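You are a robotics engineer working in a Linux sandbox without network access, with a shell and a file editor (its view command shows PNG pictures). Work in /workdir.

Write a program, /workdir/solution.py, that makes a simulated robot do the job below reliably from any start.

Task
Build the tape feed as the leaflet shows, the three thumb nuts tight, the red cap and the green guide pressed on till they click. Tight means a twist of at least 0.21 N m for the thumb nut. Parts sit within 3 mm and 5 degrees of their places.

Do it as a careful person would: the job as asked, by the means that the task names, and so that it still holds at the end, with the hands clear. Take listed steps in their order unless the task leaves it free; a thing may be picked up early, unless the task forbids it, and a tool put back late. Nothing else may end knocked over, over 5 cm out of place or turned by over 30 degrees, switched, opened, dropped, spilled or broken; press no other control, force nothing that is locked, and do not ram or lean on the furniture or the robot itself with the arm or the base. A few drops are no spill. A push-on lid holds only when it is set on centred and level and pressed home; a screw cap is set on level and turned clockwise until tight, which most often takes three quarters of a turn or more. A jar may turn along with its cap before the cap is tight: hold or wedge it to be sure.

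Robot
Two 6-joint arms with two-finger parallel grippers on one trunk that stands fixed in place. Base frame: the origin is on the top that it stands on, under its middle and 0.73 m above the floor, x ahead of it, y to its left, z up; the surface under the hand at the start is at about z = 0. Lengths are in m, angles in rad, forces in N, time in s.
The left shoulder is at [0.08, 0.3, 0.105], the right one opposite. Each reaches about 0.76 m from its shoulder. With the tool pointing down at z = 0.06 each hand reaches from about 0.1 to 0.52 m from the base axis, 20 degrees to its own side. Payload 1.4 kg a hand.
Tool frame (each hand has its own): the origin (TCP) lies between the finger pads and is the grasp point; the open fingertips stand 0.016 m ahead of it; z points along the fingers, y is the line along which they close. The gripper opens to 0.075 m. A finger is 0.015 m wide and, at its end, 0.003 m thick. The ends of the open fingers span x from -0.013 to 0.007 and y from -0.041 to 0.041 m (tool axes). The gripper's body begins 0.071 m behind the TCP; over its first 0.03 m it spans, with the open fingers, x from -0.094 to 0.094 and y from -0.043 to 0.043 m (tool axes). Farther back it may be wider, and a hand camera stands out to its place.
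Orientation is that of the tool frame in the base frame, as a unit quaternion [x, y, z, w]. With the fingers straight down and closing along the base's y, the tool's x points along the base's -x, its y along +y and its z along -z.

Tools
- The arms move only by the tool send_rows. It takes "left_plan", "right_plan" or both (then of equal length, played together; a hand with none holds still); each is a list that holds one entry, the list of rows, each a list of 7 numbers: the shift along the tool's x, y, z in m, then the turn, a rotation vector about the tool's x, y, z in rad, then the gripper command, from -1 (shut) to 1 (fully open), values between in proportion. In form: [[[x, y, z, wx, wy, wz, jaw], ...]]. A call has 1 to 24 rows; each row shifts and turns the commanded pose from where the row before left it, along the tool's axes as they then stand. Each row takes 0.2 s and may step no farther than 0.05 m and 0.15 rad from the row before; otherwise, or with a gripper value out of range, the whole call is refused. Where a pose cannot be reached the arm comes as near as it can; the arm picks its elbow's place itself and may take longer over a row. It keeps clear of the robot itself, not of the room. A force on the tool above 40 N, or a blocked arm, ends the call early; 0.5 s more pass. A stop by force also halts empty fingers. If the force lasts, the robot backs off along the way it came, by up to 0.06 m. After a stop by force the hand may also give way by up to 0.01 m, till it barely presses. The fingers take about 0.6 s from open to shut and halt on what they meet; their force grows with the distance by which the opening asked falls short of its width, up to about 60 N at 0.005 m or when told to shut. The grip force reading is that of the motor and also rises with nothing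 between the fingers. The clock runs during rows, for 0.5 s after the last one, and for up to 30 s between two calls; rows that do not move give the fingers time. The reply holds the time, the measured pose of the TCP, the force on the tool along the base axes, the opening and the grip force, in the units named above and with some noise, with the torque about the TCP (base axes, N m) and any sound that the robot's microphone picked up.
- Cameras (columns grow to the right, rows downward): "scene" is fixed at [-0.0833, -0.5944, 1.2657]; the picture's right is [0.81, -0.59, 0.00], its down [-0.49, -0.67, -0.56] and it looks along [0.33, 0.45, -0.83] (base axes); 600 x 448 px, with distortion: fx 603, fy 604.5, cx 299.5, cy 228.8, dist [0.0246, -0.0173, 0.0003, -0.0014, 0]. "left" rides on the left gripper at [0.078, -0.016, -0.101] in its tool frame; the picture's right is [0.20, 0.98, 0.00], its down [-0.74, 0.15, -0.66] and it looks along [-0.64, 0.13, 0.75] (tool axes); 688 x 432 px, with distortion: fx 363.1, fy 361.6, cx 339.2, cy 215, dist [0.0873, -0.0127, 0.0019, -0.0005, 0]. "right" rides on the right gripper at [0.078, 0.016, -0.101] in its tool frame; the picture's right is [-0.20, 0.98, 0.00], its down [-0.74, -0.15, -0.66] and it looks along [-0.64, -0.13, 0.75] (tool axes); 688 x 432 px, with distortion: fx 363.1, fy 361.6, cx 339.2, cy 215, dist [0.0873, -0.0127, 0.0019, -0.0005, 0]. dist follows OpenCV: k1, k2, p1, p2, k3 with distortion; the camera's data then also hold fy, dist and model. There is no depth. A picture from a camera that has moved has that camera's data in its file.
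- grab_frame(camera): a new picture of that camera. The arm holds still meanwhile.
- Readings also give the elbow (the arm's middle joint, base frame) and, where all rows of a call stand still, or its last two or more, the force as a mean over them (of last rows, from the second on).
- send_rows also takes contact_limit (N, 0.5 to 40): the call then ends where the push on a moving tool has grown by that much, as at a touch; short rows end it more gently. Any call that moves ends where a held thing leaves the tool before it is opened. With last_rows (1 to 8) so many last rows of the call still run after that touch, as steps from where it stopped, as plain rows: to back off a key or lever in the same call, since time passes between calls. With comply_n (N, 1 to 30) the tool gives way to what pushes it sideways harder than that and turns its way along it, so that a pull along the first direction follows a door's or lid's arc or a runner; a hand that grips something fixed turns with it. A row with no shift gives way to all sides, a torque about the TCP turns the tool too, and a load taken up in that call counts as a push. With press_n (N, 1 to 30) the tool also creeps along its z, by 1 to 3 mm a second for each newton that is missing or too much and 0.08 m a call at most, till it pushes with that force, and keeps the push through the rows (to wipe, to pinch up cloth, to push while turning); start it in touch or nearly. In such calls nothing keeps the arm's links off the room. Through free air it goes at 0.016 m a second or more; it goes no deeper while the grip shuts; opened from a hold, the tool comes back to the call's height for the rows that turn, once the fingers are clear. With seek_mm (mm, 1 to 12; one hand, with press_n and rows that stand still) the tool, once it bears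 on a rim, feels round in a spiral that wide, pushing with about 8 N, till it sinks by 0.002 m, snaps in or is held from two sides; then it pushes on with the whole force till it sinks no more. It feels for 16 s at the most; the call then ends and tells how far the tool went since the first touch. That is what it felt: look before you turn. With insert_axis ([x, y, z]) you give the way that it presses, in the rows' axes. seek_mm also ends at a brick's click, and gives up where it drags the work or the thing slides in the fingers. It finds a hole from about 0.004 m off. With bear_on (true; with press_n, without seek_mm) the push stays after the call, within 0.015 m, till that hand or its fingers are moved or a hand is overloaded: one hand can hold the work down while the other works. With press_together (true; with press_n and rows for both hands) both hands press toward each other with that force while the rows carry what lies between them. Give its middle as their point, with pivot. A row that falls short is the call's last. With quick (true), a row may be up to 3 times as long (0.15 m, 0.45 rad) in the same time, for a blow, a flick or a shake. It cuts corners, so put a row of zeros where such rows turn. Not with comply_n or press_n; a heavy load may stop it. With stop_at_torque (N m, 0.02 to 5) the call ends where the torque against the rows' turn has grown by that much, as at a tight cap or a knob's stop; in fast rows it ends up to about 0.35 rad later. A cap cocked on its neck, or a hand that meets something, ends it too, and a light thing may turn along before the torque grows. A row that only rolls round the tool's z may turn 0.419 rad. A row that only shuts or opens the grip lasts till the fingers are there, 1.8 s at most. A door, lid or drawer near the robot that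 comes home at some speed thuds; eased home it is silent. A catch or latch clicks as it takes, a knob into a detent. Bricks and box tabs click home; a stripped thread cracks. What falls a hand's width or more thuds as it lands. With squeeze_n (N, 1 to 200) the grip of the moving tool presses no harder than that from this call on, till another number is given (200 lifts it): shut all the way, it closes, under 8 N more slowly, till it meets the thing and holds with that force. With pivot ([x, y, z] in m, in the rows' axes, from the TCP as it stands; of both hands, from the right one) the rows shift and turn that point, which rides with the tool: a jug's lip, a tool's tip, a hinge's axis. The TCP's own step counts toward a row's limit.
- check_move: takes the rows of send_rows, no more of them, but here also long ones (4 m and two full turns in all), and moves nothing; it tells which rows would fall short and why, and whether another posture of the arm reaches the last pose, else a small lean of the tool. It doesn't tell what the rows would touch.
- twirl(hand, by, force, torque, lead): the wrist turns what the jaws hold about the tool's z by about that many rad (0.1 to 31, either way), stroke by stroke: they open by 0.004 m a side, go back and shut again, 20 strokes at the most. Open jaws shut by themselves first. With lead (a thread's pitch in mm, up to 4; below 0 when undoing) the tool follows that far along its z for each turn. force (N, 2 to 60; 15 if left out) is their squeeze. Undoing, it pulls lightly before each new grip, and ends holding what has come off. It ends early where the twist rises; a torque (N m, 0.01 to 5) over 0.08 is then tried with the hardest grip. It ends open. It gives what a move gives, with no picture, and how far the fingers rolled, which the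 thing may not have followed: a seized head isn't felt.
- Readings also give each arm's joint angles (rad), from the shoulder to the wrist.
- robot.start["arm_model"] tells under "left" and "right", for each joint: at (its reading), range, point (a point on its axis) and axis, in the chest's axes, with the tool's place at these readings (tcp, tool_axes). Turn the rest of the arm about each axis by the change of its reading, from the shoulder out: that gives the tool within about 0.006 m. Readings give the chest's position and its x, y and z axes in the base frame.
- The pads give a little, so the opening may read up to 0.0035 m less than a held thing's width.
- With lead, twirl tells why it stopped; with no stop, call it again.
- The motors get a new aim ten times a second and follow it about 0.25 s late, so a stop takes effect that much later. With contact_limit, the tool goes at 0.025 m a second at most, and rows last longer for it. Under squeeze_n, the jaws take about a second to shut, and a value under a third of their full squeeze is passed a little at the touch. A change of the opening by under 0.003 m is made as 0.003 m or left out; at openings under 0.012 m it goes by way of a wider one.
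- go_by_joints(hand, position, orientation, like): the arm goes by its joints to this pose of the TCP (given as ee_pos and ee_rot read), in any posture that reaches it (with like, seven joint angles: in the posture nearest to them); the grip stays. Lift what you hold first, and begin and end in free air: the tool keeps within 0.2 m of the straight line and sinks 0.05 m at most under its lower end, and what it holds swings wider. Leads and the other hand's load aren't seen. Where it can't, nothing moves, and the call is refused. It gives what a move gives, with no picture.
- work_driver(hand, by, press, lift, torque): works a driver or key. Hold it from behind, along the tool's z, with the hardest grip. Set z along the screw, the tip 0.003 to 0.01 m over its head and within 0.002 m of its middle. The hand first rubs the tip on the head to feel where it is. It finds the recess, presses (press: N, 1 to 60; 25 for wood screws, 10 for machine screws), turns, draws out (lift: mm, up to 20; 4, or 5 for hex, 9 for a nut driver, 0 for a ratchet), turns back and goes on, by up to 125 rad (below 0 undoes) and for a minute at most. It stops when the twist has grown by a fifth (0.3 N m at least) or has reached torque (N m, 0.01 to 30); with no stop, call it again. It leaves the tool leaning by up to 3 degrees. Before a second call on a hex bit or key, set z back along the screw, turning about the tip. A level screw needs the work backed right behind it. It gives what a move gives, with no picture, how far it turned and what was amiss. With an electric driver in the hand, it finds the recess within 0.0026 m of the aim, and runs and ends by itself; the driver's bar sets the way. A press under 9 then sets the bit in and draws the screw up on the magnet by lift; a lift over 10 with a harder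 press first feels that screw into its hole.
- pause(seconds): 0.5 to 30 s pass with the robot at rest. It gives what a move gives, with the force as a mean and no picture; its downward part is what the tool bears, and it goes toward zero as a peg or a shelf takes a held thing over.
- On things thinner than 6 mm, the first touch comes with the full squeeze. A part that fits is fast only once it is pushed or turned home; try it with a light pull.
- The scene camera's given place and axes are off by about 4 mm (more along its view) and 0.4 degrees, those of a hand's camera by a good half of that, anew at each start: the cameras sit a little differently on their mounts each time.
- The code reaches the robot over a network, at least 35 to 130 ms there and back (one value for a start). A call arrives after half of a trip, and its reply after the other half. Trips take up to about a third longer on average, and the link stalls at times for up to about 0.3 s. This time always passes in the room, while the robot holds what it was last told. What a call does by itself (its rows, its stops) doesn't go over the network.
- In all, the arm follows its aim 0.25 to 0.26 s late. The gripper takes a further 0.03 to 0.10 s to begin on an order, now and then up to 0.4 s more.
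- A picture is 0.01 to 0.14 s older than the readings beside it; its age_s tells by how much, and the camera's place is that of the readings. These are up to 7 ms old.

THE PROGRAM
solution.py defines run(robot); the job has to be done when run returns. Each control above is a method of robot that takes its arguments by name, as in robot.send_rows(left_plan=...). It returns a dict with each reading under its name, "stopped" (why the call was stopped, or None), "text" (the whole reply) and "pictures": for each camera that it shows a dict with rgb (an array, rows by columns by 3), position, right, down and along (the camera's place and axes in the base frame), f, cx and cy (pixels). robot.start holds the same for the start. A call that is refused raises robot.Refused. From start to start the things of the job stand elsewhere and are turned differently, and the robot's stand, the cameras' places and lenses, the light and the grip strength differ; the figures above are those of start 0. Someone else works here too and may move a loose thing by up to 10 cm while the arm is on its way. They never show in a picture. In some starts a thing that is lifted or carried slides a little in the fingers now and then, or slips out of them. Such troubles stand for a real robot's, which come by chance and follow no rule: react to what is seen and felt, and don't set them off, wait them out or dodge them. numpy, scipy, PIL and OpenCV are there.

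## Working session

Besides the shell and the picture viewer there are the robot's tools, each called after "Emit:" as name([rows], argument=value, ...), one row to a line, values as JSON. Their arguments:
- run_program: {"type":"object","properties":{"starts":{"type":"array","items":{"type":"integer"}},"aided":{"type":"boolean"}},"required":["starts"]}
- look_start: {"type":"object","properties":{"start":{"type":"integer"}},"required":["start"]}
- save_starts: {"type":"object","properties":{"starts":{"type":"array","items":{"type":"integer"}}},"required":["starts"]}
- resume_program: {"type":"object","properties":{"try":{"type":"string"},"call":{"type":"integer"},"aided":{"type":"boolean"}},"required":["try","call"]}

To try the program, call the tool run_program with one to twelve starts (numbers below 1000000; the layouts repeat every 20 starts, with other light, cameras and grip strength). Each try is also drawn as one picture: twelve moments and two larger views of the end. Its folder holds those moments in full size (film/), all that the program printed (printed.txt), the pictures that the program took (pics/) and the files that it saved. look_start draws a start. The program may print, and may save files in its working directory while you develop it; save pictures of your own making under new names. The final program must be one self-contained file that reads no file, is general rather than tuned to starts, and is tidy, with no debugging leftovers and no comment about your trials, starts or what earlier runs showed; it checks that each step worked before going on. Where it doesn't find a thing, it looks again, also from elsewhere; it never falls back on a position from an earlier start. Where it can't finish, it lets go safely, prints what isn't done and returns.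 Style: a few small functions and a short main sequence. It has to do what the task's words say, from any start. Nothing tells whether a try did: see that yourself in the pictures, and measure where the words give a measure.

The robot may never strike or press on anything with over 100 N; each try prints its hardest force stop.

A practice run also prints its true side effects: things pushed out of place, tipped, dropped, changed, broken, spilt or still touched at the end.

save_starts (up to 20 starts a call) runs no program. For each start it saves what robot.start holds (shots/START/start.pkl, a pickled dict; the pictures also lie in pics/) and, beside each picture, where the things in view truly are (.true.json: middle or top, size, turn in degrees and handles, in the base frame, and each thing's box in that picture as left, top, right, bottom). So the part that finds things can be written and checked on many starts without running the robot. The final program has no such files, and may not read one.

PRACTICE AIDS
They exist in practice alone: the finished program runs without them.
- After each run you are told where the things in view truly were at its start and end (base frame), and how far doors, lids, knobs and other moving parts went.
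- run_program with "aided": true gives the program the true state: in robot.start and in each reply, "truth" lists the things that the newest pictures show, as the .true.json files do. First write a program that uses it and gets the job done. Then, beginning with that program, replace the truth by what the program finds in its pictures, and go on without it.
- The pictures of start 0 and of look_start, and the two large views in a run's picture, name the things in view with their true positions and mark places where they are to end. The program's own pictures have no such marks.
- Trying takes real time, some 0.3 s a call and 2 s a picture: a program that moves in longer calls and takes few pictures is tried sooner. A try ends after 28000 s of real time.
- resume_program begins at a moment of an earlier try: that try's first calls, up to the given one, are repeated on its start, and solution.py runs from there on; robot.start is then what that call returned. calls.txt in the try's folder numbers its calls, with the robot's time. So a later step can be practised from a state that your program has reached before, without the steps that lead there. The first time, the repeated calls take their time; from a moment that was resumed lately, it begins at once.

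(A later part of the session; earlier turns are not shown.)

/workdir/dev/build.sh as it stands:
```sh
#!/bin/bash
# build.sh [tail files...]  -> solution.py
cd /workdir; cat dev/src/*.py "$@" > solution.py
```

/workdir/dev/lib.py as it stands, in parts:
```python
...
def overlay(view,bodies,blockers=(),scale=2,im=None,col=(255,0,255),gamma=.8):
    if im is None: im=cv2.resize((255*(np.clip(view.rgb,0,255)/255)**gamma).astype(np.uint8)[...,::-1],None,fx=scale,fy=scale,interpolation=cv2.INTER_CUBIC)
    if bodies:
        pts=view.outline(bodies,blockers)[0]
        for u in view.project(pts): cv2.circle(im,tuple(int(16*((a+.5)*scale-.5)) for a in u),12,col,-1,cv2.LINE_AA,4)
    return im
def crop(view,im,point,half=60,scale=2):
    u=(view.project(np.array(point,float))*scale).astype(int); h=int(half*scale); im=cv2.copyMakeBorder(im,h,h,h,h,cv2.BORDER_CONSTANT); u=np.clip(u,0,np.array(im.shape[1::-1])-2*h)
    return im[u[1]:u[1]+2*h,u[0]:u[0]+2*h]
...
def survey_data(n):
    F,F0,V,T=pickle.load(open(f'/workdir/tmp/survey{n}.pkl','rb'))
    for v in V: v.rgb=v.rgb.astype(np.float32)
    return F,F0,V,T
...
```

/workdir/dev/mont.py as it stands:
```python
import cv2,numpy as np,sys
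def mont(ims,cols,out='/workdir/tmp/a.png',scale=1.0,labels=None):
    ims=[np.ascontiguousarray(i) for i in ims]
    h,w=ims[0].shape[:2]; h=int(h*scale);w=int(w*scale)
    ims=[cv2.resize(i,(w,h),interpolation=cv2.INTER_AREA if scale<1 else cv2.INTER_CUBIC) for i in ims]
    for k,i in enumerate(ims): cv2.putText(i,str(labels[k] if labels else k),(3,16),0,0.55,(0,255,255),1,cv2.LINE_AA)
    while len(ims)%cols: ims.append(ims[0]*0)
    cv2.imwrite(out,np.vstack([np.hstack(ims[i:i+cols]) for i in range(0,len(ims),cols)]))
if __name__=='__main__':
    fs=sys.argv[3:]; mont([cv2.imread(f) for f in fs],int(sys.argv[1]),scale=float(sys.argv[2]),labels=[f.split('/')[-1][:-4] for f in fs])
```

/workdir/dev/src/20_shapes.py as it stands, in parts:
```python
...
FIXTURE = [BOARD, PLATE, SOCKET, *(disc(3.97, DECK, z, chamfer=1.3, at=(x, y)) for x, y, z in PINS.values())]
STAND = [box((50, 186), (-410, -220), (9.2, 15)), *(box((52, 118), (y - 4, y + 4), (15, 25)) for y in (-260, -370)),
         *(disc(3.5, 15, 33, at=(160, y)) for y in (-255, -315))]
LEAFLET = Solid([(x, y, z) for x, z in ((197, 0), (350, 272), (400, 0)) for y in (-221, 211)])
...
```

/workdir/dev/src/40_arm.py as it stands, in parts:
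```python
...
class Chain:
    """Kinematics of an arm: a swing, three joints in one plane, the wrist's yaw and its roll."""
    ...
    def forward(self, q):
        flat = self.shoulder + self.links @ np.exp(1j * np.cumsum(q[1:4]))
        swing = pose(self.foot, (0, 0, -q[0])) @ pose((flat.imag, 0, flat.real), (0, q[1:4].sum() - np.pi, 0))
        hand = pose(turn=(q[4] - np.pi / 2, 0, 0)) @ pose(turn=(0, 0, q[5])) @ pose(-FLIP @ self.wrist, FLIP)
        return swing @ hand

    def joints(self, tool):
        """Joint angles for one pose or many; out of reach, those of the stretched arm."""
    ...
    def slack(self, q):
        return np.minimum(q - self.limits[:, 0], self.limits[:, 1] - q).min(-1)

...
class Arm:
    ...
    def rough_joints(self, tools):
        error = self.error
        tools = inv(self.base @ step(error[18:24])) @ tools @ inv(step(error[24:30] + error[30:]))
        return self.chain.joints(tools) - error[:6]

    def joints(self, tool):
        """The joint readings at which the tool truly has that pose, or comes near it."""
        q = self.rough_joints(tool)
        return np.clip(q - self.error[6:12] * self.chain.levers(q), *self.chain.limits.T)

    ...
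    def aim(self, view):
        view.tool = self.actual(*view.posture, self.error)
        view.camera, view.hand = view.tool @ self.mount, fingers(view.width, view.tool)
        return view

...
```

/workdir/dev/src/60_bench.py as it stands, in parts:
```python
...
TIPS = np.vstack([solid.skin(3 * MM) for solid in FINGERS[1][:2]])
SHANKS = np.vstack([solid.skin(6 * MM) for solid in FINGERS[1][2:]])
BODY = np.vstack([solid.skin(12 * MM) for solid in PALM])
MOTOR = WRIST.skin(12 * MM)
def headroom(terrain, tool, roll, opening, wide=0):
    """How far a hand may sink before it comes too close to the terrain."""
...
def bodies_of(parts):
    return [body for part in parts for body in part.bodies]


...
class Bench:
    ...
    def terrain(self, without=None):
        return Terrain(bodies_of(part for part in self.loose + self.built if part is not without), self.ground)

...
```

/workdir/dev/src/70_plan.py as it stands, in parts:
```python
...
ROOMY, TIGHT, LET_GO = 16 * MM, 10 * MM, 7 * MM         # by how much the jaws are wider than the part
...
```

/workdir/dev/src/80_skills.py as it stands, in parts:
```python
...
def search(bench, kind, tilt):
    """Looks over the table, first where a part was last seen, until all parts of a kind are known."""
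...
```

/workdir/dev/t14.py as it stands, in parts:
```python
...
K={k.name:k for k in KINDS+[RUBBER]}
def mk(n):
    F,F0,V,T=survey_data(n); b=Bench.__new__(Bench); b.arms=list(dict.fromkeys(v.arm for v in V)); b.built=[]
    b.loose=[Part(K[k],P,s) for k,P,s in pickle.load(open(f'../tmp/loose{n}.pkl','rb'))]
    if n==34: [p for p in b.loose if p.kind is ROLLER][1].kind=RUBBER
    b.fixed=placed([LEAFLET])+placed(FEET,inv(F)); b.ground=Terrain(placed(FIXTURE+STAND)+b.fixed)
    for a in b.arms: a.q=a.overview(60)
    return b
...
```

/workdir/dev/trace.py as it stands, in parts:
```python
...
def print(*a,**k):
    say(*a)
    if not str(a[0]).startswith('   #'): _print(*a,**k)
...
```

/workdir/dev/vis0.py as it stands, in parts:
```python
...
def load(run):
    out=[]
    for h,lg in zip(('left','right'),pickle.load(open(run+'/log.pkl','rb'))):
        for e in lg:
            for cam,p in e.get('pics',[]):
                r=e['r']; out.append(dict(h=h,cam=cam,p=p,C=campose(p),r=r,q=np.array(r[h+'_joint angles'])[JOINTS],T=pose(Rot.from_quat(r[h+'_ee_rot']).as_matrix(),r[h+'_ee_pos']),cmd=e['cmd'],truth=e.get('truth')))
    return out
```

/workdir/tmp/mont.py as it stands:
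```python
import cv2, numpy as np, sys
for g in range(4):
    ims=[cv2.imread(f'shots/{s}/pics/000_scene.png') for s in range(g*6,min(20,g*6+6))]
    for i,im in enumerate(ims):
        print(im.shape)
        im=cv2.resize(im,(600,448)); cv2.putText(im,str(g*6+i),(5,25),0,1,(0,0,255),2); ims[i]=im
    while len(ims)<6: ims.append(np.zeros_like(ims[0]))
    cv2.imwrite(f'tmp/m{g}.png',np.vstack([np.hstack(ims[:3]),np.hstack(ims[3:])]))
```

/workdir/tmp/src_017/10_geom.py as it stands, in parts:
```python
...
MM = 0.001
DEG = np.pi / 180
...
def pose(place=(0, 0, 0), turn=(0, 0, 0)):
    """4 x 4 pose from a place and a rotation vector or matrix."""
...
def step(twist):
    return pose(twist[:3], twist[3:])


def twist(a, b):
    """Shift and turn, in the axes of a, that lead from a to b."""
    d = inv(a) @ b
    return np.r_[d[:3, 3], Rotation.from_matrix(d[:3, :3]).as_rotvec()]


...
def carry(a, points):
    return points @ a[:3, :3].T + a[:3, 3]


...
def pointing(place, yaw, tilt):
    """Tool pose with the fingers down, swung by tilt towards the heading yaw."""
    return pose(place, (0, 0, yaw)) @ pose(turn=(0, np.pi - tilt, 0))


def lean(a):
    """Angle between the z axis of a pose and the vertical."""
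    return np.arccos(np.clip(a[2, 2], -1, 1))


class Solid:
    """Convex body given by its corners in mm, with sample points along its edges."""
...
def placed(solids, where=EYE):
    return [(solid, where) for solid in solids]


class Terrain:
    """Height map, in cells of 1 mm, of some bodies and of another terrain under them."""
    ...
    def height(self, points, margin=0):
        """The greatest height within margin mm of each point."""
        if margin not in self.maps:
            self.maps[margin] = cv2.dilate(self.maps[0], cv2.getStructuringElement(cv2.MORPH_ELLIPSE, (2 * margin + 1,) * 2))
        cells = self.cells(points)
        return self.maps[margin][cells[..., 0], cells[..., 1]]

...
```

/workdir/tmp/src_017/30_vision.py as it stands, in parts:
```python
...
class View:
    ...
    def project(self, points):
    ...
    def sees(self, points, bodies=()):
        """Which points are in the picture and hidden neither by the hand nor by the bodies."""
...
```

```bash
cd /workdir/dev; grep -n "FEET" -A2 ../tmp/src_017/20_shapes.py; cat > t26.py <<'E'
from t14 import *
n=int(sys.argv[1]); kind=K[sys.argv[2]]; b=mk(n); F=survey_data(n)[0]
b.ground=Terrain(placed(FIXTURE+STAND)+placed([LEAFLET])); full=b.terrain()
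for p in b.loose:
    if p.kind is kind and lean(p.pose)>.5 and lean(p.pose)<2.8:
        print('part',(F@p.pose)[:3,3]*1000,'axis',p.pose[:3,2],'x',p.pose[:3,0])
        for arm in b.arms:
            for key,g in kind.grasps.items():
                T=p.pose@kind.alike@g; q=arm.rough_joints(T); sl=arm.chain.slack(q); ln=np.arccos(-T[:,2,2])/DEG
                for i in np.argsort(np.abs(T[:,2,1]))[:4]:
                    if sl[i]>-0.15 and ln[i]<66 and abs(T[i,2,1])<.3:
                        pts=carry(F@T[i],BODY); d=norm(pts[:,:2]-arm.chain.foot[:2],axis=1).min()
                        print(arm.side,key,i,'lean %.0f slack %.2f room %.1f column %.0f'%(ln[i],sl[i],headroom(full,T[i],q[i,5],kind.width*MM+ROOMY)*1000,d*1000),q[i],'side %.2f'%T[i,2,1])
E
python t26.py 22 "green guide"; python t26.py 25 "guide roller"; python t26.py 38 "red cap"
```

```text
23:FEET = [disc(55, 0, 500), *(solid for y in (-300, 300) for solid in
24-                            (box((20, 92), (y - 105, y + 105), (0, 8)), disc(68, 0, 350, at=(60, y))))]
25-
part [ 227.17 -329.06   11.47] axis [-0.34  0.94 -0.11] x [-0.87 -0.35 -0.35]
part [ 155.4  -293.04   14.6 ] axis [ 1.   -0.08 -0.  ] x [ 0.08  1.   -0.  ]
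right (1, -13) 36 lean 60 slack 0.16 room -72.8 column 129 [ 0.02  0.7   2.1   1.35  1.62 -0.02] side -0.00
right (1, -12) 36 lean 48 slack 0.25 room -33.3 column 103 [ 0.02  0.49  2.19  1.26  1.61 -0.03] side -0.00
right (1, -11) 0 lean 36 slack -0.05 room 5.6 column 2 [-2.61 -0.72  2.98  1.37  1.31  0.39] side 0.00
right (1, -11) 36 lean 37 slack 0.34 room -11.9 column 74 [ 0.01  0.28  2.29  1.17  1.61 -0.04] side -0.00
right (1, -10) 0 lean 25 slack -0.01 room 6.4 column 2 [-1.76 -1.23  2.9   1.52  1.17  1.3 ] side 0.00
right (1, -10) 36 lean 25 slack 0.42 room -0.7 column 44 [ 0.    0.06  2.39  1.09  1.6  -0.05] side -0.00
right (1, -9) 36 lean 14 slack 0.48 room 6.9 column 15 [-0.01 -0.18  2.49  1.03  1.59 -0.07] side -0.00
right (1, -8) 36 lean 2 slack 0.44 room 7.1 column 2 [-0.03 -0.44  2.59  0.99  1.57 -0.09] side -0.00
right (1, -7) 36 lean 9 slack 0.35 room 6.2 column 3 [-0.06 -0.73  2.68  0.99  1.55 -0.13] side -0.00
right (1, -6) 36 lean 21 slack 0.27 room 5.4 column 2 [-0.13 -1.04  2.76  1.03  1.5  -0.19] side -0.00
right (1, -5) 36 lean 32 slack 0.15 room 4.8 column 3 [-0.34 -1.36  2.81  1.13  1.36 -0.35] side -0.00
right (1, -4) 36 lean 44 slack -0.01 room 4.6 column 1 [-1.49 -1.28  2.83  1.52  0.82 -1.56] side -0.00
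right (1, 3) 12 lean 56 slack 0.14 room -59.1 column 140 [ 0.02  0.67  2.03  1.37  1.61 -0.02] side -0.00
right (1, 4) 12 lean 44 slack 0.25 room -19.7 column 114 [ 0.02  0.48  2.13  1.26  1.61 -0.03] side -0.00
right (1, 5) 12 lean 33 slack 0.35 room -12.5 column 84 [ 0.01  0.27  2.24  1.16  1.6  -0.04] side -0.00
right (1, 6) 24 lean 21 slack -0.04 room 6.9 column 3 [-2.24 -1.11  2.87  1.55  1.32  0.81] side 0.00
right (1, 6) 12 lean 21 slack 0.44 room -5.3 column 53 [ 0.01  0.05  2.35  1.07  1.59 -0.05] side -0.00
right (1, 7) 12 lean 10 slack 0.52 room 1.5 column 25 [-0.   -0.18  2.46  0.99  1.58 -0.07] side -0.00
right (1, 8) 12 lean 2 slack 0.46 room 6.9 column 1 [-0.02 -0.44  2.57  0.93  1.57 -0.09] side -0.00
right (1, 9) 12 lean 13 slack 0.35 room 5.8 column 4 [-0.05 -0.71  2.68  0.91  1.54 -0.12] side -0.00
right (1, 10) 12 lean 25 slack 0.26 room 5.0 column 5 [-0.12 -1.02  2.77  0.93  1.49 -0.17] side -0.00
right (1, 11) 12 lean 36 slack 0.15 room 4.6 column 2 [-0.27 -1.36  2.84  1.02  1.37 -0.28] side -0.00
right (1, 12) 12 lean 48 slack -0.04 room 4.5 column 2 [-0.95 -1.56  2.88  1.26  0.9  -0.84] side -0.00
part [568.64 -84.81   7.9 ] axis [-0.98 -0.18  0.  ] x [ 0.18 -0.98  0.  ]
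left (1, -3) 0 lean 55 slack 0.15 room -46.7 column 505 [0.77 1.17 0.69 0.63 2.29 0.71] side -0.00
right (1, -6) 0 lean 21 slack -0.02 room -83.2 column 410 [-0.45  1.13  0.52  1.1   1.49 -0.22] side -0.00
right (1, -6) 23 lean 26 slack 0.27 room -5.9 column 406 [-0.36  1.    0.81  0.89  1.76 -0.23] side 0.26
right (1, -5) 0 lean 32 slack 0.62 room -34.1 column 399 [-0.47  0.82  1.16  0.58  1.43 -0.21] side -0.00
right (1, -5) 23 lean 35 slack 0.75 room -6.4 column 396 [-0.38  0.77  1.29  0.44  1.69 -0.28] side 0.26
right (1, -4) 0 lean 44 slack 0.97 room -17.4 column 390 [-0.49  0.67  1.51  0.18  1.38 -0.19] side -0.00
right (1, -4) 23 lean 46 slack 1.07 room -26.9 column 386 [-0.4   0.64  1.61  0.06  1.62 -0.31] side 0.26
right (1, -3) 0 lean 55 slack 1.24 room -46.7 column 381 [-0.51  0.6   1.78 -0.21  1.32 -0.16] side -0.00
right (1, -3) 23 lean 57 slack 1.18 room -55.2 column 371 [-0.43  0.58  1.85 -0.31  1.52 -0.32] side 0.26
```

```bash
cd /workdir/dev; cat > t27.py <<'E'
from t14 import *
n=int(sys.argv[1]); P=np.array([float(a) for a in sys.argv[2:5]])*MM
F,F0,V,T=survey_data(n); b=mk(n); ims=[]
V=sorted(V,key=lambda v:norm(v.arm.aim(v).project(P)-(344,170)))[:2]
for v in V:
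    v.arm.aim(v); im=overlay(v,placed(FIXTURE+STAND)+b.fixed,scale=1.1,col=(255,255,0)); overlay(v,bodies_of(b.loose),scale=1.1,im=im); ims.append(im[:400])
cv2.imwrite('../tmp/a.png',np.hstack(ims))
E
python t27.py 38 239 -265 8; cp ../tmp/a.png ../tmp/b1.png; python t27.py 25 -113 -390 15; cp ../tmp/a.png ../tmp/b2.png;  python t27.py 22 -99 -424 15; python -c "
import cv2,numpy as np
cv2.imwrite('../tmp/a.png',np.vstack([cv2.imread('../tmp/'+f) for f in('b1.png','b2.png','a.png')]))"
```

```text
(no output)
```

View /workdir/tmp/a.png

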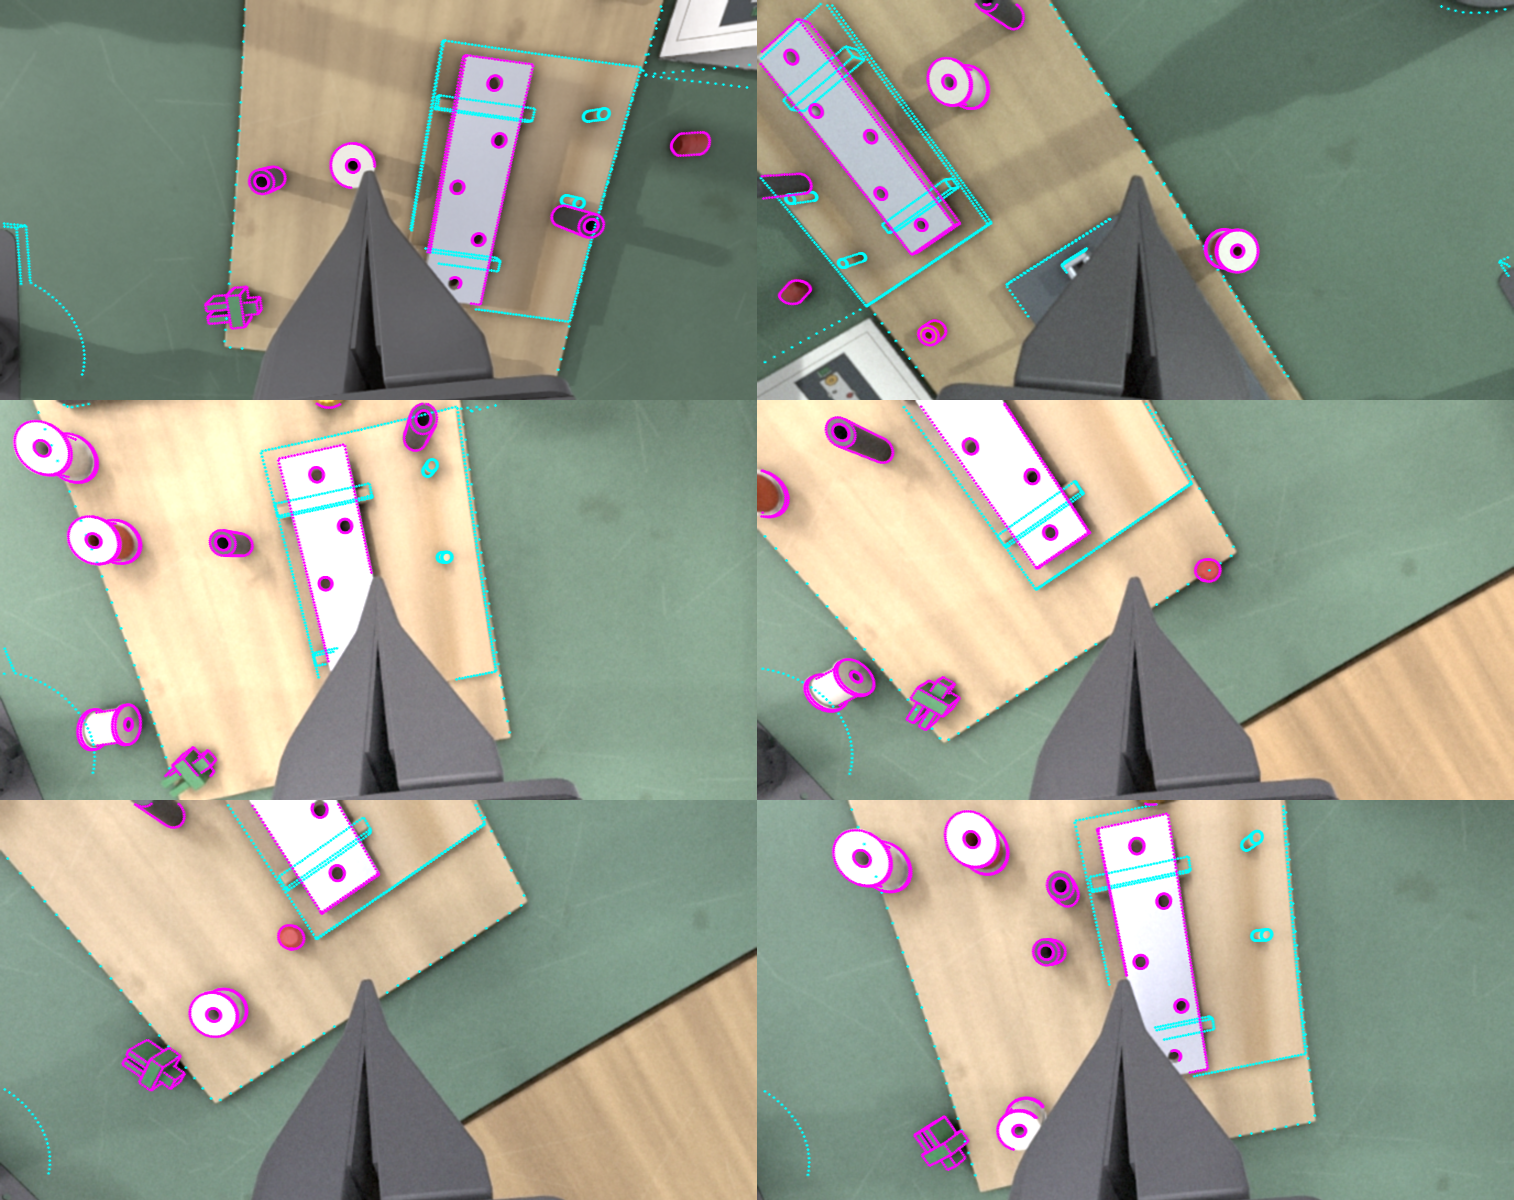

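```bash
cd /workdir/dev; cat > t26.py <<'E'
from t14 import *
n=int(sys.argv[1]); kind=K[sys.argv[2]]; b=mk(n); F=survey_data(n)[0]
b.ground=Terrain(placed(FIXTURE+STAND)+placed([LEAFLET])); full=b.terrain()
def rooms(terrain, tool, roll, opening):
    def both(points):
        points = points + (0, opening / 2, 0)
        return np.vstack([points, points * (1, -1, 1)])
    motor = pose((-0.044, 0, 0), (0, 0, roll)) @ pose((0.044, 0, 0))
    groups = ((both(TIPS), 2, 1.5), (both(SHANKS), 4, 2), (BODY, 9, 5), (carry(motor, MOTOR), 9, 5))
    out=[]
    for points, margin, gap in groups:
        P=carry(tool,points); h=P[:,2]-terrain.height(P,margin)-gap*MM; i=h.argmin(); out.append('%.1f'%(h[i]*1000)+(str((P[i]*1000).round().astype(int)) if h[i]<-.003 else ''))
    return ' '.join(out)
for p in b.loose:
    if p.kind is kind and lean(p.pose)>.5 and lean(p.pose)<2.8:
        print('part',p.place*1000,'axis',p.pose[:3,2],'x',p.pose[:3,0])
        for arm in b.arms:
            foot=carry(arm.base@step(arm.error[18:24]),arm.chain.foot); print('foot',foot*1000,carry(arm.base,arm.chain.foot)*1000)
            for key,g in kind.grasps.items():
                T=p.pose@kind.alike@g; q=arm.rough_joints(T); sl=arm.chain.slack(q); ln=np.arccos(-T[:,2,2])/DEG
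                for i in np.argsort(np.abs(T[:,2,1]))[:4]:
                    if sl[i]>0 and ln[i]<58 and abs(T[i,2,1])<.5:
                        pts=carry(arm.chain.forward(q[i]),BODY); d=norm(pts[:,:2]-arm.chain.foot[:2],axis=1).min()
                        if d>30: print(arm.side,key,i,'lean %.0f slack %.2f column %.0f'%(ln[i],sl[i],d*1000),'side %.2f'%T[i,2,1],rooms(full,T[i],q[i,5],kind.width*MM+TIGHT))
E
python t26.py 22 "green guide"; python t26.py 25 "guide roller"; python t26.py 38 "red cap"
```

```text
part [ -99.49 -423.71   11.47] axis [-0.34  0.94 -0.11] x [-0.87 -0.35 -0.35]
foot [-271.52  204.81  106.5 ] [-272.47  203.68  105.1 ]
foot [-271.92 -395.41  106.14] [-266.91 -396.3   105.1 ]
part [-112.68 -390.09   14.6 ] axis [ 1.   -0.08 -0.  ] x [ 0.08  1.   -0.  ]
foot [-199.46  205.11  108.29] [-200.77  204.08  104.9 ]
foot [-212.32 -397.32  109.19] [-208.15 -395.88  104.9 ]
part [ 238.63 -264.53    7.9 ] axis [-0.98 -0.18  0.  ] x [ 0.18 -0.98  0.  ]
foot [-285.19  103.44  104.39] [-283.17  102.27  105.1 ]
foot [-265.63 -498.79  107.68] [-262.32 -497.36  105.1 ]
```

```bash
cd /workdir/dev; sed -i 's/if d>30/if d>.03/' t26.py; python t26.py 22 "green guide"; python t26.py 25 "guide roller"; python t26.py 38 "red cap"
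```

```text
part [ -99.49 -423.71   11.47] axis [-0.34  0.94 -0.11] x [-0.87 -0.35 -0.35]
foot [-271.52  204.81  106.5 ] [-272.47  203.68  105.1 ]
left (1, -4) 0 lean 54 slack 0.37 column 491 side 0.35 -21.1[-114 -431   -4] 8.9 -8.7[-187 -293   -4] 114.3
foot [-271.92 -395.41  106.14] [-266.91 -396.3   105.1 ]
right (1, -13) 0 lean 56 slack 0.21 column 140 side 0.35 -21.4[-109 -437   -3] -43.0[ -84 -542  -41] -35.3[ -89 -551  -30] -28.7[ -44 -616  -24]
right (1, -12) 0 lean 45 slack 0.36 column 113 side 0.35 -20.6[-111 -432   -2] -20.9[ -90 -550  -19] -12.1[ -96 -557   -7] 10.8
right (1, -11) 0 lean 36 slack 0.51 column 90 side 0.35 -19.9[-111 -434   -1] 1.8 11.1 51.6
right (1, -10) 0 lean 27 slack 0.60 column 74 side 0.35 -19.1[-111 -434    0] 9.7 33.4 91.6
right (1, -9) 0 lean 22 slack 0.48 column 69 side 0.35 -18.8[-112 -431   -1] 10.7 54.0 122.2
right (1, -8) 0 lean 21 slack 0.36 column 66 side 0.35 -18.6[-112 -431    0] 11.3 64.0 135.1
right (1, -7) 0 lean 26 slack 0.27 column 69 side 0.35 -19.4[-116 -427   -3] 11.2 59.4 138.4
right (1, -6) 0 lean 34 slack 0.20 column 50 side 0.35 -20.4[-115 -428   -3] 12.6 41.2 136.8
right (1, -5) 0 lean 43 slack 0.16 column 48 side 0.35 -21.1[-112 -429   -3] 12.0 17.0 119.4
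right (1, -4) 0 lean 54 slack 0.17 column 66 side 0.35 -21.1[-114 -431   -4] 8.9 -8.7[-187 -293   -4] 97.6
right (1, 4) 1 lean 54 slack 0.25 column 70 side -0.35 -20.5[-115 -430   -3] -38.9[-172 -329  -37] -30.9[-182 -326  -26] 5.4
right (1, 5) 1 lean 43 slack 0.17 column 72 side -0.35 -19.9[-113 -427   -2] -16.6[-182 -328  -15] -7.7[-190 -328   -3] 58.8
right (1, 6) 1 lean 34 slack 0.14 column 68 side -0.35 -18.9[-112 -431   -1] 5.5 15.4 88.7
right (1, 7) 1 lean 26 slack 0.16 column 49 side -0.35 -18.6[-115 -431   -1] 10.7 37.5 114.8
right (1, 8) 1 lean 21 slack 0.11 column 49 side -0.35 -18.6[-114 -433   -1] 11.4 57.6 133.8
part [-112.68 -390.09   14.6 ] axis [ 1.   -0.08 -0.  ] x [ 0.08  1.   -0.  ]
foot [-199.46  205.11  108.29] [-200.77  204.08  104.9 ]
foot [-212.32 -397.32  109.19] [-208.15 -395.88  104.9 ]
right (1, -12) 36 lean 48 slack 0.25 column 109 side -0.00 -3.8[ -85 -365    7] -25.9[  -2 -350  -15] -15.8[   4 -349   -2] -33.3[  76 -407    5]
right (1, -11) 36 lean 37 slack 0.34 column 82 side -0.00 3.4 -11.9[ -73 -426   17] 9.1 6.6
right (1, -10) 36 lean 25 slack 0.42 column 52 side -0.00 6.5 -0.1 33.2 45.3
right (1, 3) 12 lean 56 slack 0.14 column 145 side -0.00 -8.5[ -67 -366    2] -41.0[  13 -351  -30] -31.8[  21 -350  -18] -59.1[  93 -401  -21]
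right (1, 4) 12 lean 44 slack 0.25 column 121 side -0.00 -3.0[ -86 -367    8] -19.7[ -68 -422    9] -7.2[  25 -351    7] -19.3[  96 -401   19]
right (1, 5) 12 lean 33 slack 0.35 column 91 side -0.00 -0.0 -12.2[ -68 -422   17] 17.6 20.3
right (1, 6) 12 lean 21 slack 0.44 column 63 side -0.00 2.6 -3.2[ -66 -423   26] 41.8 58.2
right (1, 7) 12 lean 10 slack 0.52 column 36 side -0.00 5.2 4.4 54.7 92.8
part [ 238.63 -264.53    7.9 ] axis [-0.98 -0.18  0.  ] x [ 0.18 -0.98  0.  ]
foot [-285.19  103.44  104.39] [-283.17  102.27  105.1 ]
left (1, -3) 0 lean 55 slack 0.15 column 502 side -0.00 -2.0 11.1 -46.7[  79 -258   -8] 59.8
foot [-265.63 -498.79  107.68] [-262.32 -497.36  105.1 ]
right (1, -6) 23 lean 26 slack 0.27 column 417 side 0.26 -5.1[ 236 -278   -4] 15.0 11.7 140.1
right (1, -5) 0 lean 32 slack 0.62 column 410 side -0.00 -1.9 -34.1[ 279 -223  119] -16.9[ 267 -224  127] 54.2
right (1, -5) 23 lean 35 slack 0.75 column 407 side 0.26 -5.7[ 238 -278   -4] 14.8 0.6 129.9
right (1, -4) 0 lean 44 slack 0.97 column 400 side -0.00 -2.1 15.6 -17.4[ 100 -254   21] 98.4
right (1, -4) 23 lean 46 slack 1.07 column 397 side 0.26 -5.9[ 240 -277   -4] 11.3 -26.9[ 113 -325   11] 91.2
right (1, -3) 0 lean 55 slack 1.24 column 388 side -0.00 -2.0 11.1 -46.7[  79 -258   -8] 70.8
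right (1, -3) 23 lean 57 slack 1.18 column 378 side 0.26 -5.7[ 241 -277   -4] 7.4 -55.2[  91 -321  -17] 62.7
```

```bash
cd /workdir; python - <<'E'
import pickle,glob
for run in sorted(glob.glob('runs/01[3-7]*')):
    try: s,log=pickle.load(open(run+'/rec.pkl','rb'))
    except Exception as e: continue
    seen=0
    for i,(n,k,r) in enumerate(log):
        if isinstance(r,str): print(run,i+1,n,r[:200]); continue
        ks=[a for a in r if 'reach' in a or 'itself' in a or 'short' in a]
        if ks and seen<4:
            seen+=1; side='left' if 'left_plan' in k else 'right'; print(run,i+1,ks,[str(r[a])[:300] for a in ks],r[side+'_joint angles'],r[side+'_ee_pos'])
E
```

```text
runs/017_start1 1309 ['left hand out of reach, approached as far as the arm can'] ["row 21 (row 21: the arm would meet the robot's body; short by 0.006 m and 0.087 rad)"] [-0.005, -0.787, 0.0, 2.377, 1.225, 1.524, 0.12] [0.1744, 0.2874, 0.1057]
runs/017_start1 1386 ['left hand out of reach, approached as far as the arm can'] ["row 8 (row 8: the arm would meet the robot's body; short by 0.012 m and 0.0 rad)"] [-0.436, -0.799, 0.0, 2.344, 1.117, 1.169, -0.574] [0.2146, 0.3249, 0.129]
runs/017_start1 1582 ['left hand out of reach, approached as far as the arm can'] ["row 11 (row 11: the arm would meet the robot's body; short by 0.017 m and 0.017 rad)"] [-0.377, -0.808, 0.0, 2.337, 1.138, 1.168, -0.588] [0.2122, 0.3141, 0.1304]
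runs/017_start1 1833 ['left hand out of reach, approached as far as the arm can'] ["row 11 (row 11: the arm would meet the robot's body; short by 0.021 m and 0.017 rad)"] [-0.342, -0.801, 0.0, 2.33, 1.126, 1.18, -0.559] [0.2156, 0.3113, 0.1319]
```

```bash
cd /workdir/dev; cat > t28.py <<'E'
from lib import *
ims=[]
for n in (38,20,25,23):
    F,F0,V,T=survey_data(n)
    for P in ((.23,-.215,.05),(.23,.21,.05)):
        P=np.array(P)
        v=min(V,key=lambda v:norm(v.arm.aim(v).project(P)-(344,150))+1e3*(not v.sees(P[None])[0])); v.arm.aim(v)
        L=Solid([(x, y, z) for x, z in ((197, 0), (350, 272), (400, 0)) for y in (-221, 211)])
        L2=Solid([(x, y, z) for x, z in ((205, 0), (350, 272), (400, 0)) for y in (-210, 200)])
        im=overlay(v,placed([L]),scale=2,col=(255,255,0)); overlay(v,placed([L2]),scale=2,im=im); ims.append(crop(v,im,P,90,2))
cv2.imwrite('../tmp/a.png',np.vstack([np.hstack(ims[0::2]),np.hstack(ims[1::2])]))
print([t for t in T if 'leaf' in t['name'] or 'stand' in t['name']])
E
python t28.py; python - <<'E'
import json,glob
for n in (0,5,18):
    for t in json.load(open(glob.glob(f'/workdir/shots/{n}/pics/*scene*true.json')[0])):
        if isinstance(t,dict) and ('leaf' in t['name'] or 'instr' in t['name'] or 'base' in t['name']): print(n,{k:v for k,v in t.items() if k!='box'})
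E
```

```text
[]
```

View /workdir/tmp/a.png

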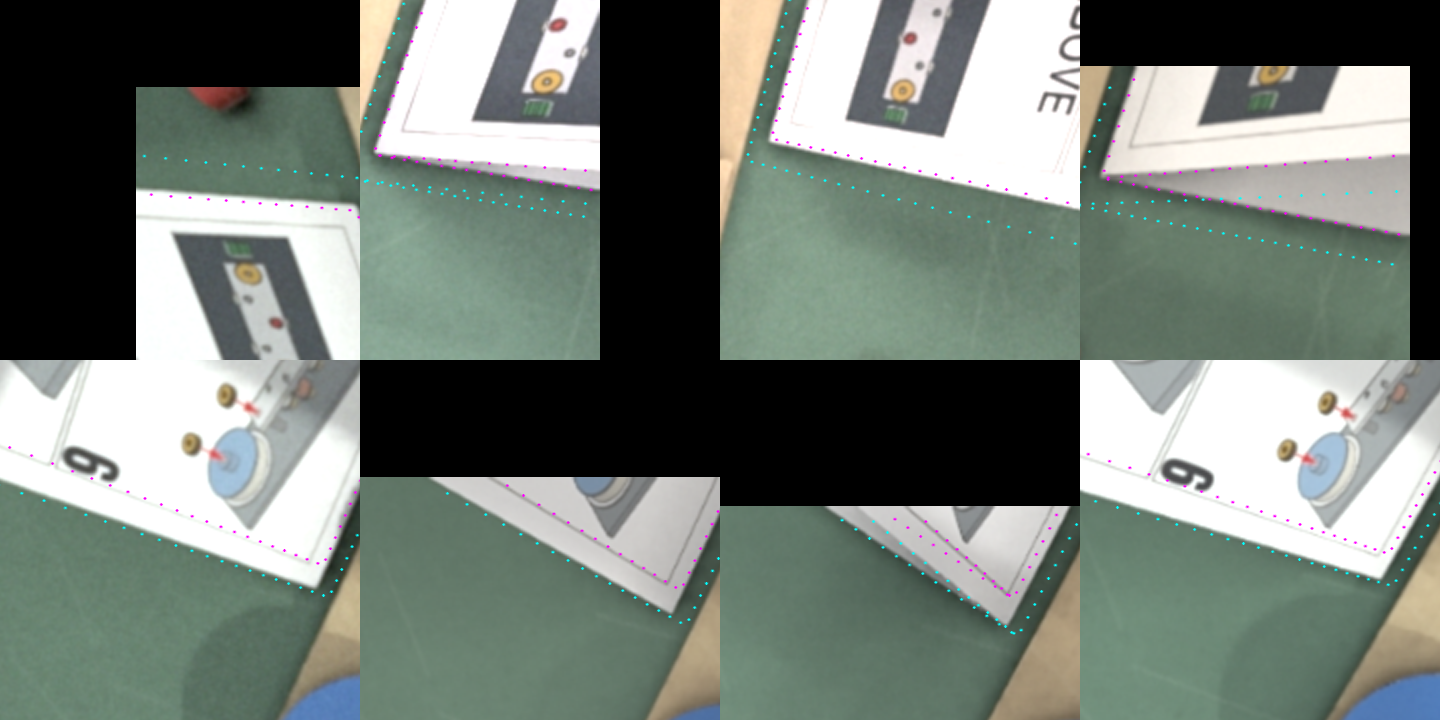

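```bash
cd /workdir; sed -i 's/for x, z in ((197, 0), (350, 272), (400, 0)) for y in (-221, 211)/for x, z in ((199, 0), (348, 272), (400, 0)) for y in (-211, 211)/' dev/src/20_shapes.py
cat > tmp/tail_self.py <<'E'
def run(robot):
    import pickle
    ch=Chain(robot.start["arm_model"]["left"], robot.start["chest position"])
    T0=pose(robot.start["left_ee_pos"],Rotation.from_quat(robot.start["left_ee_rot"]).as_matrix()); out=[]
    for z in (0.02,0.07,0.12,0.18):
        for yaw in (0,45,90):
            for tilt in (-35,-20,0,20,35):
                Ts=[pointing((x,0.3,z),yaw*DEG,tilt*DEG) for x in np.linspace(0.32,0.10,23)]
                rows=[[*twist(a,b).tolist(),0] for a,b in zip([T0]+Ts,Ts)]
                try: r=robot.check_move(left_plan=[rows]); r={k:v for k,v in r.items() if k!='pictures'}
                except robot.Refused as e: r=str(e)
                out.append((z,yaw,tilt,Ts,r))
    print(out[2][-1])
    pickle.dump((out,{k:v for k,v in robot.start.items() if k!='pictures'}),open('self.pkl','wb'))
E
dev/build.sh tmp/tail_self.py
```

```text
(no output)
```

Emit:
run_program(starts=[40])

```text
start 40: the program ran to its end; ended at 4 s after 60 calls; force stops 0; side effects: none; picture: runs/018_start40/film.png
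truly, at the start (base frame, m): brake ring middle [0.475, 0.297, 0.014], turned -73.0 degrees; reel platter middle [0.32, 0.415, 0.019], turned -90.0 degrees; small tape reel middle [0.362, 0.579, 0.019], turned -178.0 degrees; reel cover middle [0.465, 0.415, 0.024], turned -90.0 degrees; brass spacer middle [0.446, -0.04, 0.014], turned 127.0 degrees; guide roller middle [0.481, -0.354, 0.014], turned -169.0 degrees; brass spacer middle [0.488, 0.249, 0.014], turned -165.0 degrees; brass spacer middle [0.435, 0.115, 0.014], turned 95.0 degrees; guide roller middle [0.252, -0.081, 0.022], turned -139.0 degrees; pillar sleeve middle [0.224, -0.153, 0.007], turned -90.0 degrees; pillar sleeve middle [0.473, -0.116, 0.034], turned -153.0 degrees; roller bridge middle [0.42, -0.17, 0.029], turned -90.0 degrees; thumb nut middle [0.445, 0.055, 0.016], turned 163.0 degrees; thumb nut middle [0.496, 0.103, 0.016], turned 152.0 degrees; thumb nut middle [0.484, 0.515, 0.016], turned -12.0 degrees; oil cap middle [0.325, -0.286, 0.017], turned 46.0 degrees
truly, at the end (base frame, m): brake ring middle [0.475, 0.297, 0.014], turned -73.0 degrees; reel platter middle [0.32, 0.415, 0.019], turned -90.0 degrees; small tape reel middle [0.362, 0.579, 0.019], turned -178.0 degrees; reel cover middle [0.465, 0.415, 0.024], turned -90.0 degrees; brass spacer middle [0.446, -0.04, 0.014], turned 127.0 degrees; guide roller middle [0.481, -0.354, 0.014], turned -169.0 degrees; brass spacer middle [0.488, 0.249, 0.014], turned -165.0 degrees; brass spacer middle [0.435, 0.115, 0.014], turned 95.0 degrees; guide roller middle [0.252, -0.081, 0.022], turned -139.0 degrees; pillar sleeve middle [0.224, -0.153, 0.007], turned -90.0 degrees; pillar sleeve middle [0.473, -0.116, 0.034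], turned -153.0 degrees; roller bridge middle [0.42, -0.17, 0.029], turned -90.0 degrees; thumb nut middle [0.445, 0.055, 0.016], turned 163.0 degrees; thumb nut middle [0.496, 0.103, 0.016], turned 152.0 degrees; thumb nut middle [0.484, 0.515, 0.016], turned -12.0 degrees; oil cap middle [0.325, -0.286, 0.017], turned 46.0 degrees
{'stopped': None, 'text': "left hand would fall short: row 11, 12, 13, 14, 15, 16, 17, 18, 19, 20, 21, 22, 23 (row 11: the arm would meet the robot's body; short by 0.004 m and 0.0 rad; no clear posture reaches the last pose from here)", 'left hand would fall short': "row 11, 12, 13, 14, 15, 16, 17, 18, 19, 20, 21, 22, 23 (row 11: the arm would meet the robot's body; short by 0.004 m and 0.0 rad; no clear posture reaches the last pose from here)"}
```

```bash
cd /workdir/dev; cat > t29.py <<'E'
from lib import *
import re
out,st=pickle.load(open('../runs/018_start40/self.pkl','rb')); ch=Chain(st['arm_model']['left'],st['chest position']); print(ch.foot,ch.shoulder,ch.limits.T)
for z,yaw,tilt,Ts,r in out:
    t=r if isinstance(r,str) else r['text']; m=re.search(r'\(row (\d+): ([^;]*); short by ([\d.]+) m and ([\d.]+)',t)
    if not m: print(z,yaw,tilt,t[:80]); continue
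    i=int(m[1])-1
    if 'body' not in m[2]: 
        continue
    T=pose((float(m[3]),0,0))@Ts[i]; q=ch.joints(T); P=carry(T,BODY); d=norm(P[:,:2]-ch.foot[:2],axis=1); k=d.argmin()
    cam=carry(T,np.array([.085,-.016,-.11]))
    print(z,yaw,tilt,i,m[3],m[4],'x %.0f'%(T[0,3]*1000),q,'col %.0f at z %.0f'%(d[k]*1000,P[k,2]*1000),'cam',(cam-ch.foot*(1,1,0))*1000)
E
python t29.py
```

```text
[0.06 0.3  0.11] 0.020000999975001255j [[-2.56 -1.51  0.54 -1.51  0.06 -2.03]
 [ 2.99  2.03  3.03  1.51  3.08  2.03]]
0.02 0 -35 18 0.013 0.0 x 153 [0.   0.23 2.32 1.2  1.57 0.  ] col 72 at z 166 cam [ 86.47 -16.2  158.86]
0.02 0 -20 14 0.004 0.0 x 184 [0.   0.06 2.33 1.1  1.57 0.  ] col 66 at z 156 cam [ 81.75 -16.2  152.44]
0.02 0 0 10 0.004 0.0 x 224 [ 0.   -0.16  2.4   0.9   1.57  0.  ] col 63 at z 128 cam [ 79.  -16.2 130. ]
0.02 0 20 7 0.01 0.0 x 260 [ 0.   -0.37  2.55  0.62  1.57  0.  ] col 68 at z 87 cam [ 82.5  -16.2   94.29]
0.02 0 35 7 0.011 0.0 x 261 [ 0.   -0.66  2.76  0.43  1.57  0.  ] col 56 at z 51 cam [ 68.28 -16.2   61.35]
0.02 45 -35 20 0.011 0.0 x 131 [-0.51  0.11  2.47  1.16  1.42  0.22] col 33 at z 166 cam [ 77.69 -16.13 158.86]
0.02 45 -20 20 0.011 0.0 x 131 [-0.46 -0.21  2.57  1.11  1.46  0.31] col 15 at z 136 cam [ 52.44 -41.39 152.44]
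0.02 45 0 17 0.012 0.0 x 162 [-0.23 -0.48  2.61  1.01  1.57  0.56] col 37 at z 146 cam [ 53.21 -71.62 130.  ]
0.02 45 20 15 0.011 0.0 x 181 [ 0.1  -0.73  2.69  0.95  1.84  0.86] col 51 at z 110 cam [ 49.23 -94.6   94.29]
0.02 45 35 14 0.007 0.0 x 187 [ 0.46 -0.81  2.75  0.98  2.15  1.18] col 46 at z 97 cam [  44.47 -105.36   61.35]
0.02 90 -35 15 0.004 0.0 x 174 [-0.86  0.02  2.55  1.06  1.19  0.62] col 72 at z 84 cam [130.    -6.73 158.86]
0.02 90 -20 14 0.006 0.0 x 186 [-0.66 -0.23  2.58  1.02  1.3   0.88] col 77 at z 90 cam [142.   -42.45 152.44]
0.02 90 0 14 0.011 0.0 x 191 [-0.32 -0.48  2.61  1.01  1.57  1.25] col 81 at z 109 cam [147.  -85.2 130. ]
0.02 90 20 14 0.012 0.0 x 192 [ 0.12 -0.5   2.6   1.08  1.92  1.7 ] col 82 at z 128 cam [ 148.   -117.7    94.29]
0.07 0 -20 17 0.008 0.0 x 158 [ 0.   -0.14  2.29  1.33  1.57  0.  ] col 40 at z 206 cam [ 55.75 -16.2  202.44]
0.07 0 0 13 0.007 0.0 x 197 [ 0.   -0.34  2.32  1.16  1.57  0.  ] col 36 at z 178 cam [ 52.  -16.2 180. ]
0.07 0 20 8 0.007 0.0 x 247 [ 0.   -0.49  2.41  0.87  1.57  0.  ] col 55 at z 137 cam [ 69.5  -16.2  144.29]
0.07 0 35 5 0.006 0.0 x 276 [ 0.   -0.64  2.55  0.62  1.57  0.  ] col 71 at z 101 cam [ 83.28 -16.2  111.35]
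0.07 45 -35 18 0.009 0.0 x 149 [-0.47  0.03  2.31  1.39  1.39  0.26] col 51 at z 216 cam [ 95.69 -16.13 208.86]
0.07 45 -20 18 0.011 0.0 x 151 [-0.41 -0.23  2.37  1.33  1.44  0.36] col 30 at z 206 cam [ 72.44 -41.39 202.44]
0.07 45 0 17 0.012 0.0 x 162 [-0.23 -0.54  2.43  1.24  1.57  0.56] col 37 at z 196 cam [ 53.21 -71.62 180.  ]
0.07 45 20 15 0.004 0.0 x 174 [ 0.11 -0.77  2.51  1.18  1.84  0.86] col 46 at z 142 cam [ 42.23 -94.6  144.29]
0.07 45 35 14 0.01 0.0 x 190 [ 0.45 -0.81  2.56  1.17  2.14  1.16] col 49 at z 147 cam [  47.47 -105.36  111.35]
0.07 90 -35 15 0.011 0.0 x 181 [-0.83 -0.11  2.42  1.31  1.17  0.65] col 78 at z 134 cam [137.    -6.73 208.86]
0.07 90 -20 15 0.012 0.0 x 182 [-0.68 -0.35  2.44  1.27  1.3   0.86] col 73 at z 140 cam [138.   -42.45 202.44]
0.07 90 0 14 0.005 0.0 x 185 [-0.34 -0.55  2.44  1.25  1.57  1.23] col 75 at z 159 cam [141.  -85.2 180. ]
0.07 90 20 14 0.005 0.0 x 185 [ 0.13 -0.57  2.43  1.33  1.92  1.7 ] col 75 at z 178 cam [ 141.   -117.7   144.29]
0.12 0 0 19 0.012 0.0 x 142 [ 0.   -0.58  2.25  1.47  1.57  0.  ] col 4 at z 246 cam [ -3.  -16.2 230. ]
0.12 0 20 15 0.009 0.0 x 179 [ 0.   -0.78  2.32  1.25  1.57  0.  ] col 1 at z 225 cam [  1.5  -16.2  194.29]
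0.12 0 35 8 0.004 0.0 x 244 [ 0.   -0.78  2.39  0.91  1.57  0.  ] col 40 at z 151 cam [ 51.28 -16.2  161.35]
0.12 45 -20 16 0.003 0.0 x 163 [-0.38 -0.23  2.17  1.53  1.44  0.38] col 41 at z 256 cam [ 84.44 -41.39 252.44]
0.12 45 0 17 0.009 0.0 x 159 [-0.23 -0.54  2.24  1.45  1.57  0.55] col 35 at z 214 cam [ 50.21 -71.62 230.  ]
0.12 45 20 18 0.009 0.0 x 149 [ 0.14 -0.84  2.32  1.44  1.85  0.9 ] col 23 at z 211 cam [ 17.23 -94.6  194.29]
0.12 90 0 16 0.011 0.0 x 171 [-0.38 -0.6   2.26  1.48  1.57  1.2 ] col 61 at z 209 cam [127.  -85.2 230. ]
```

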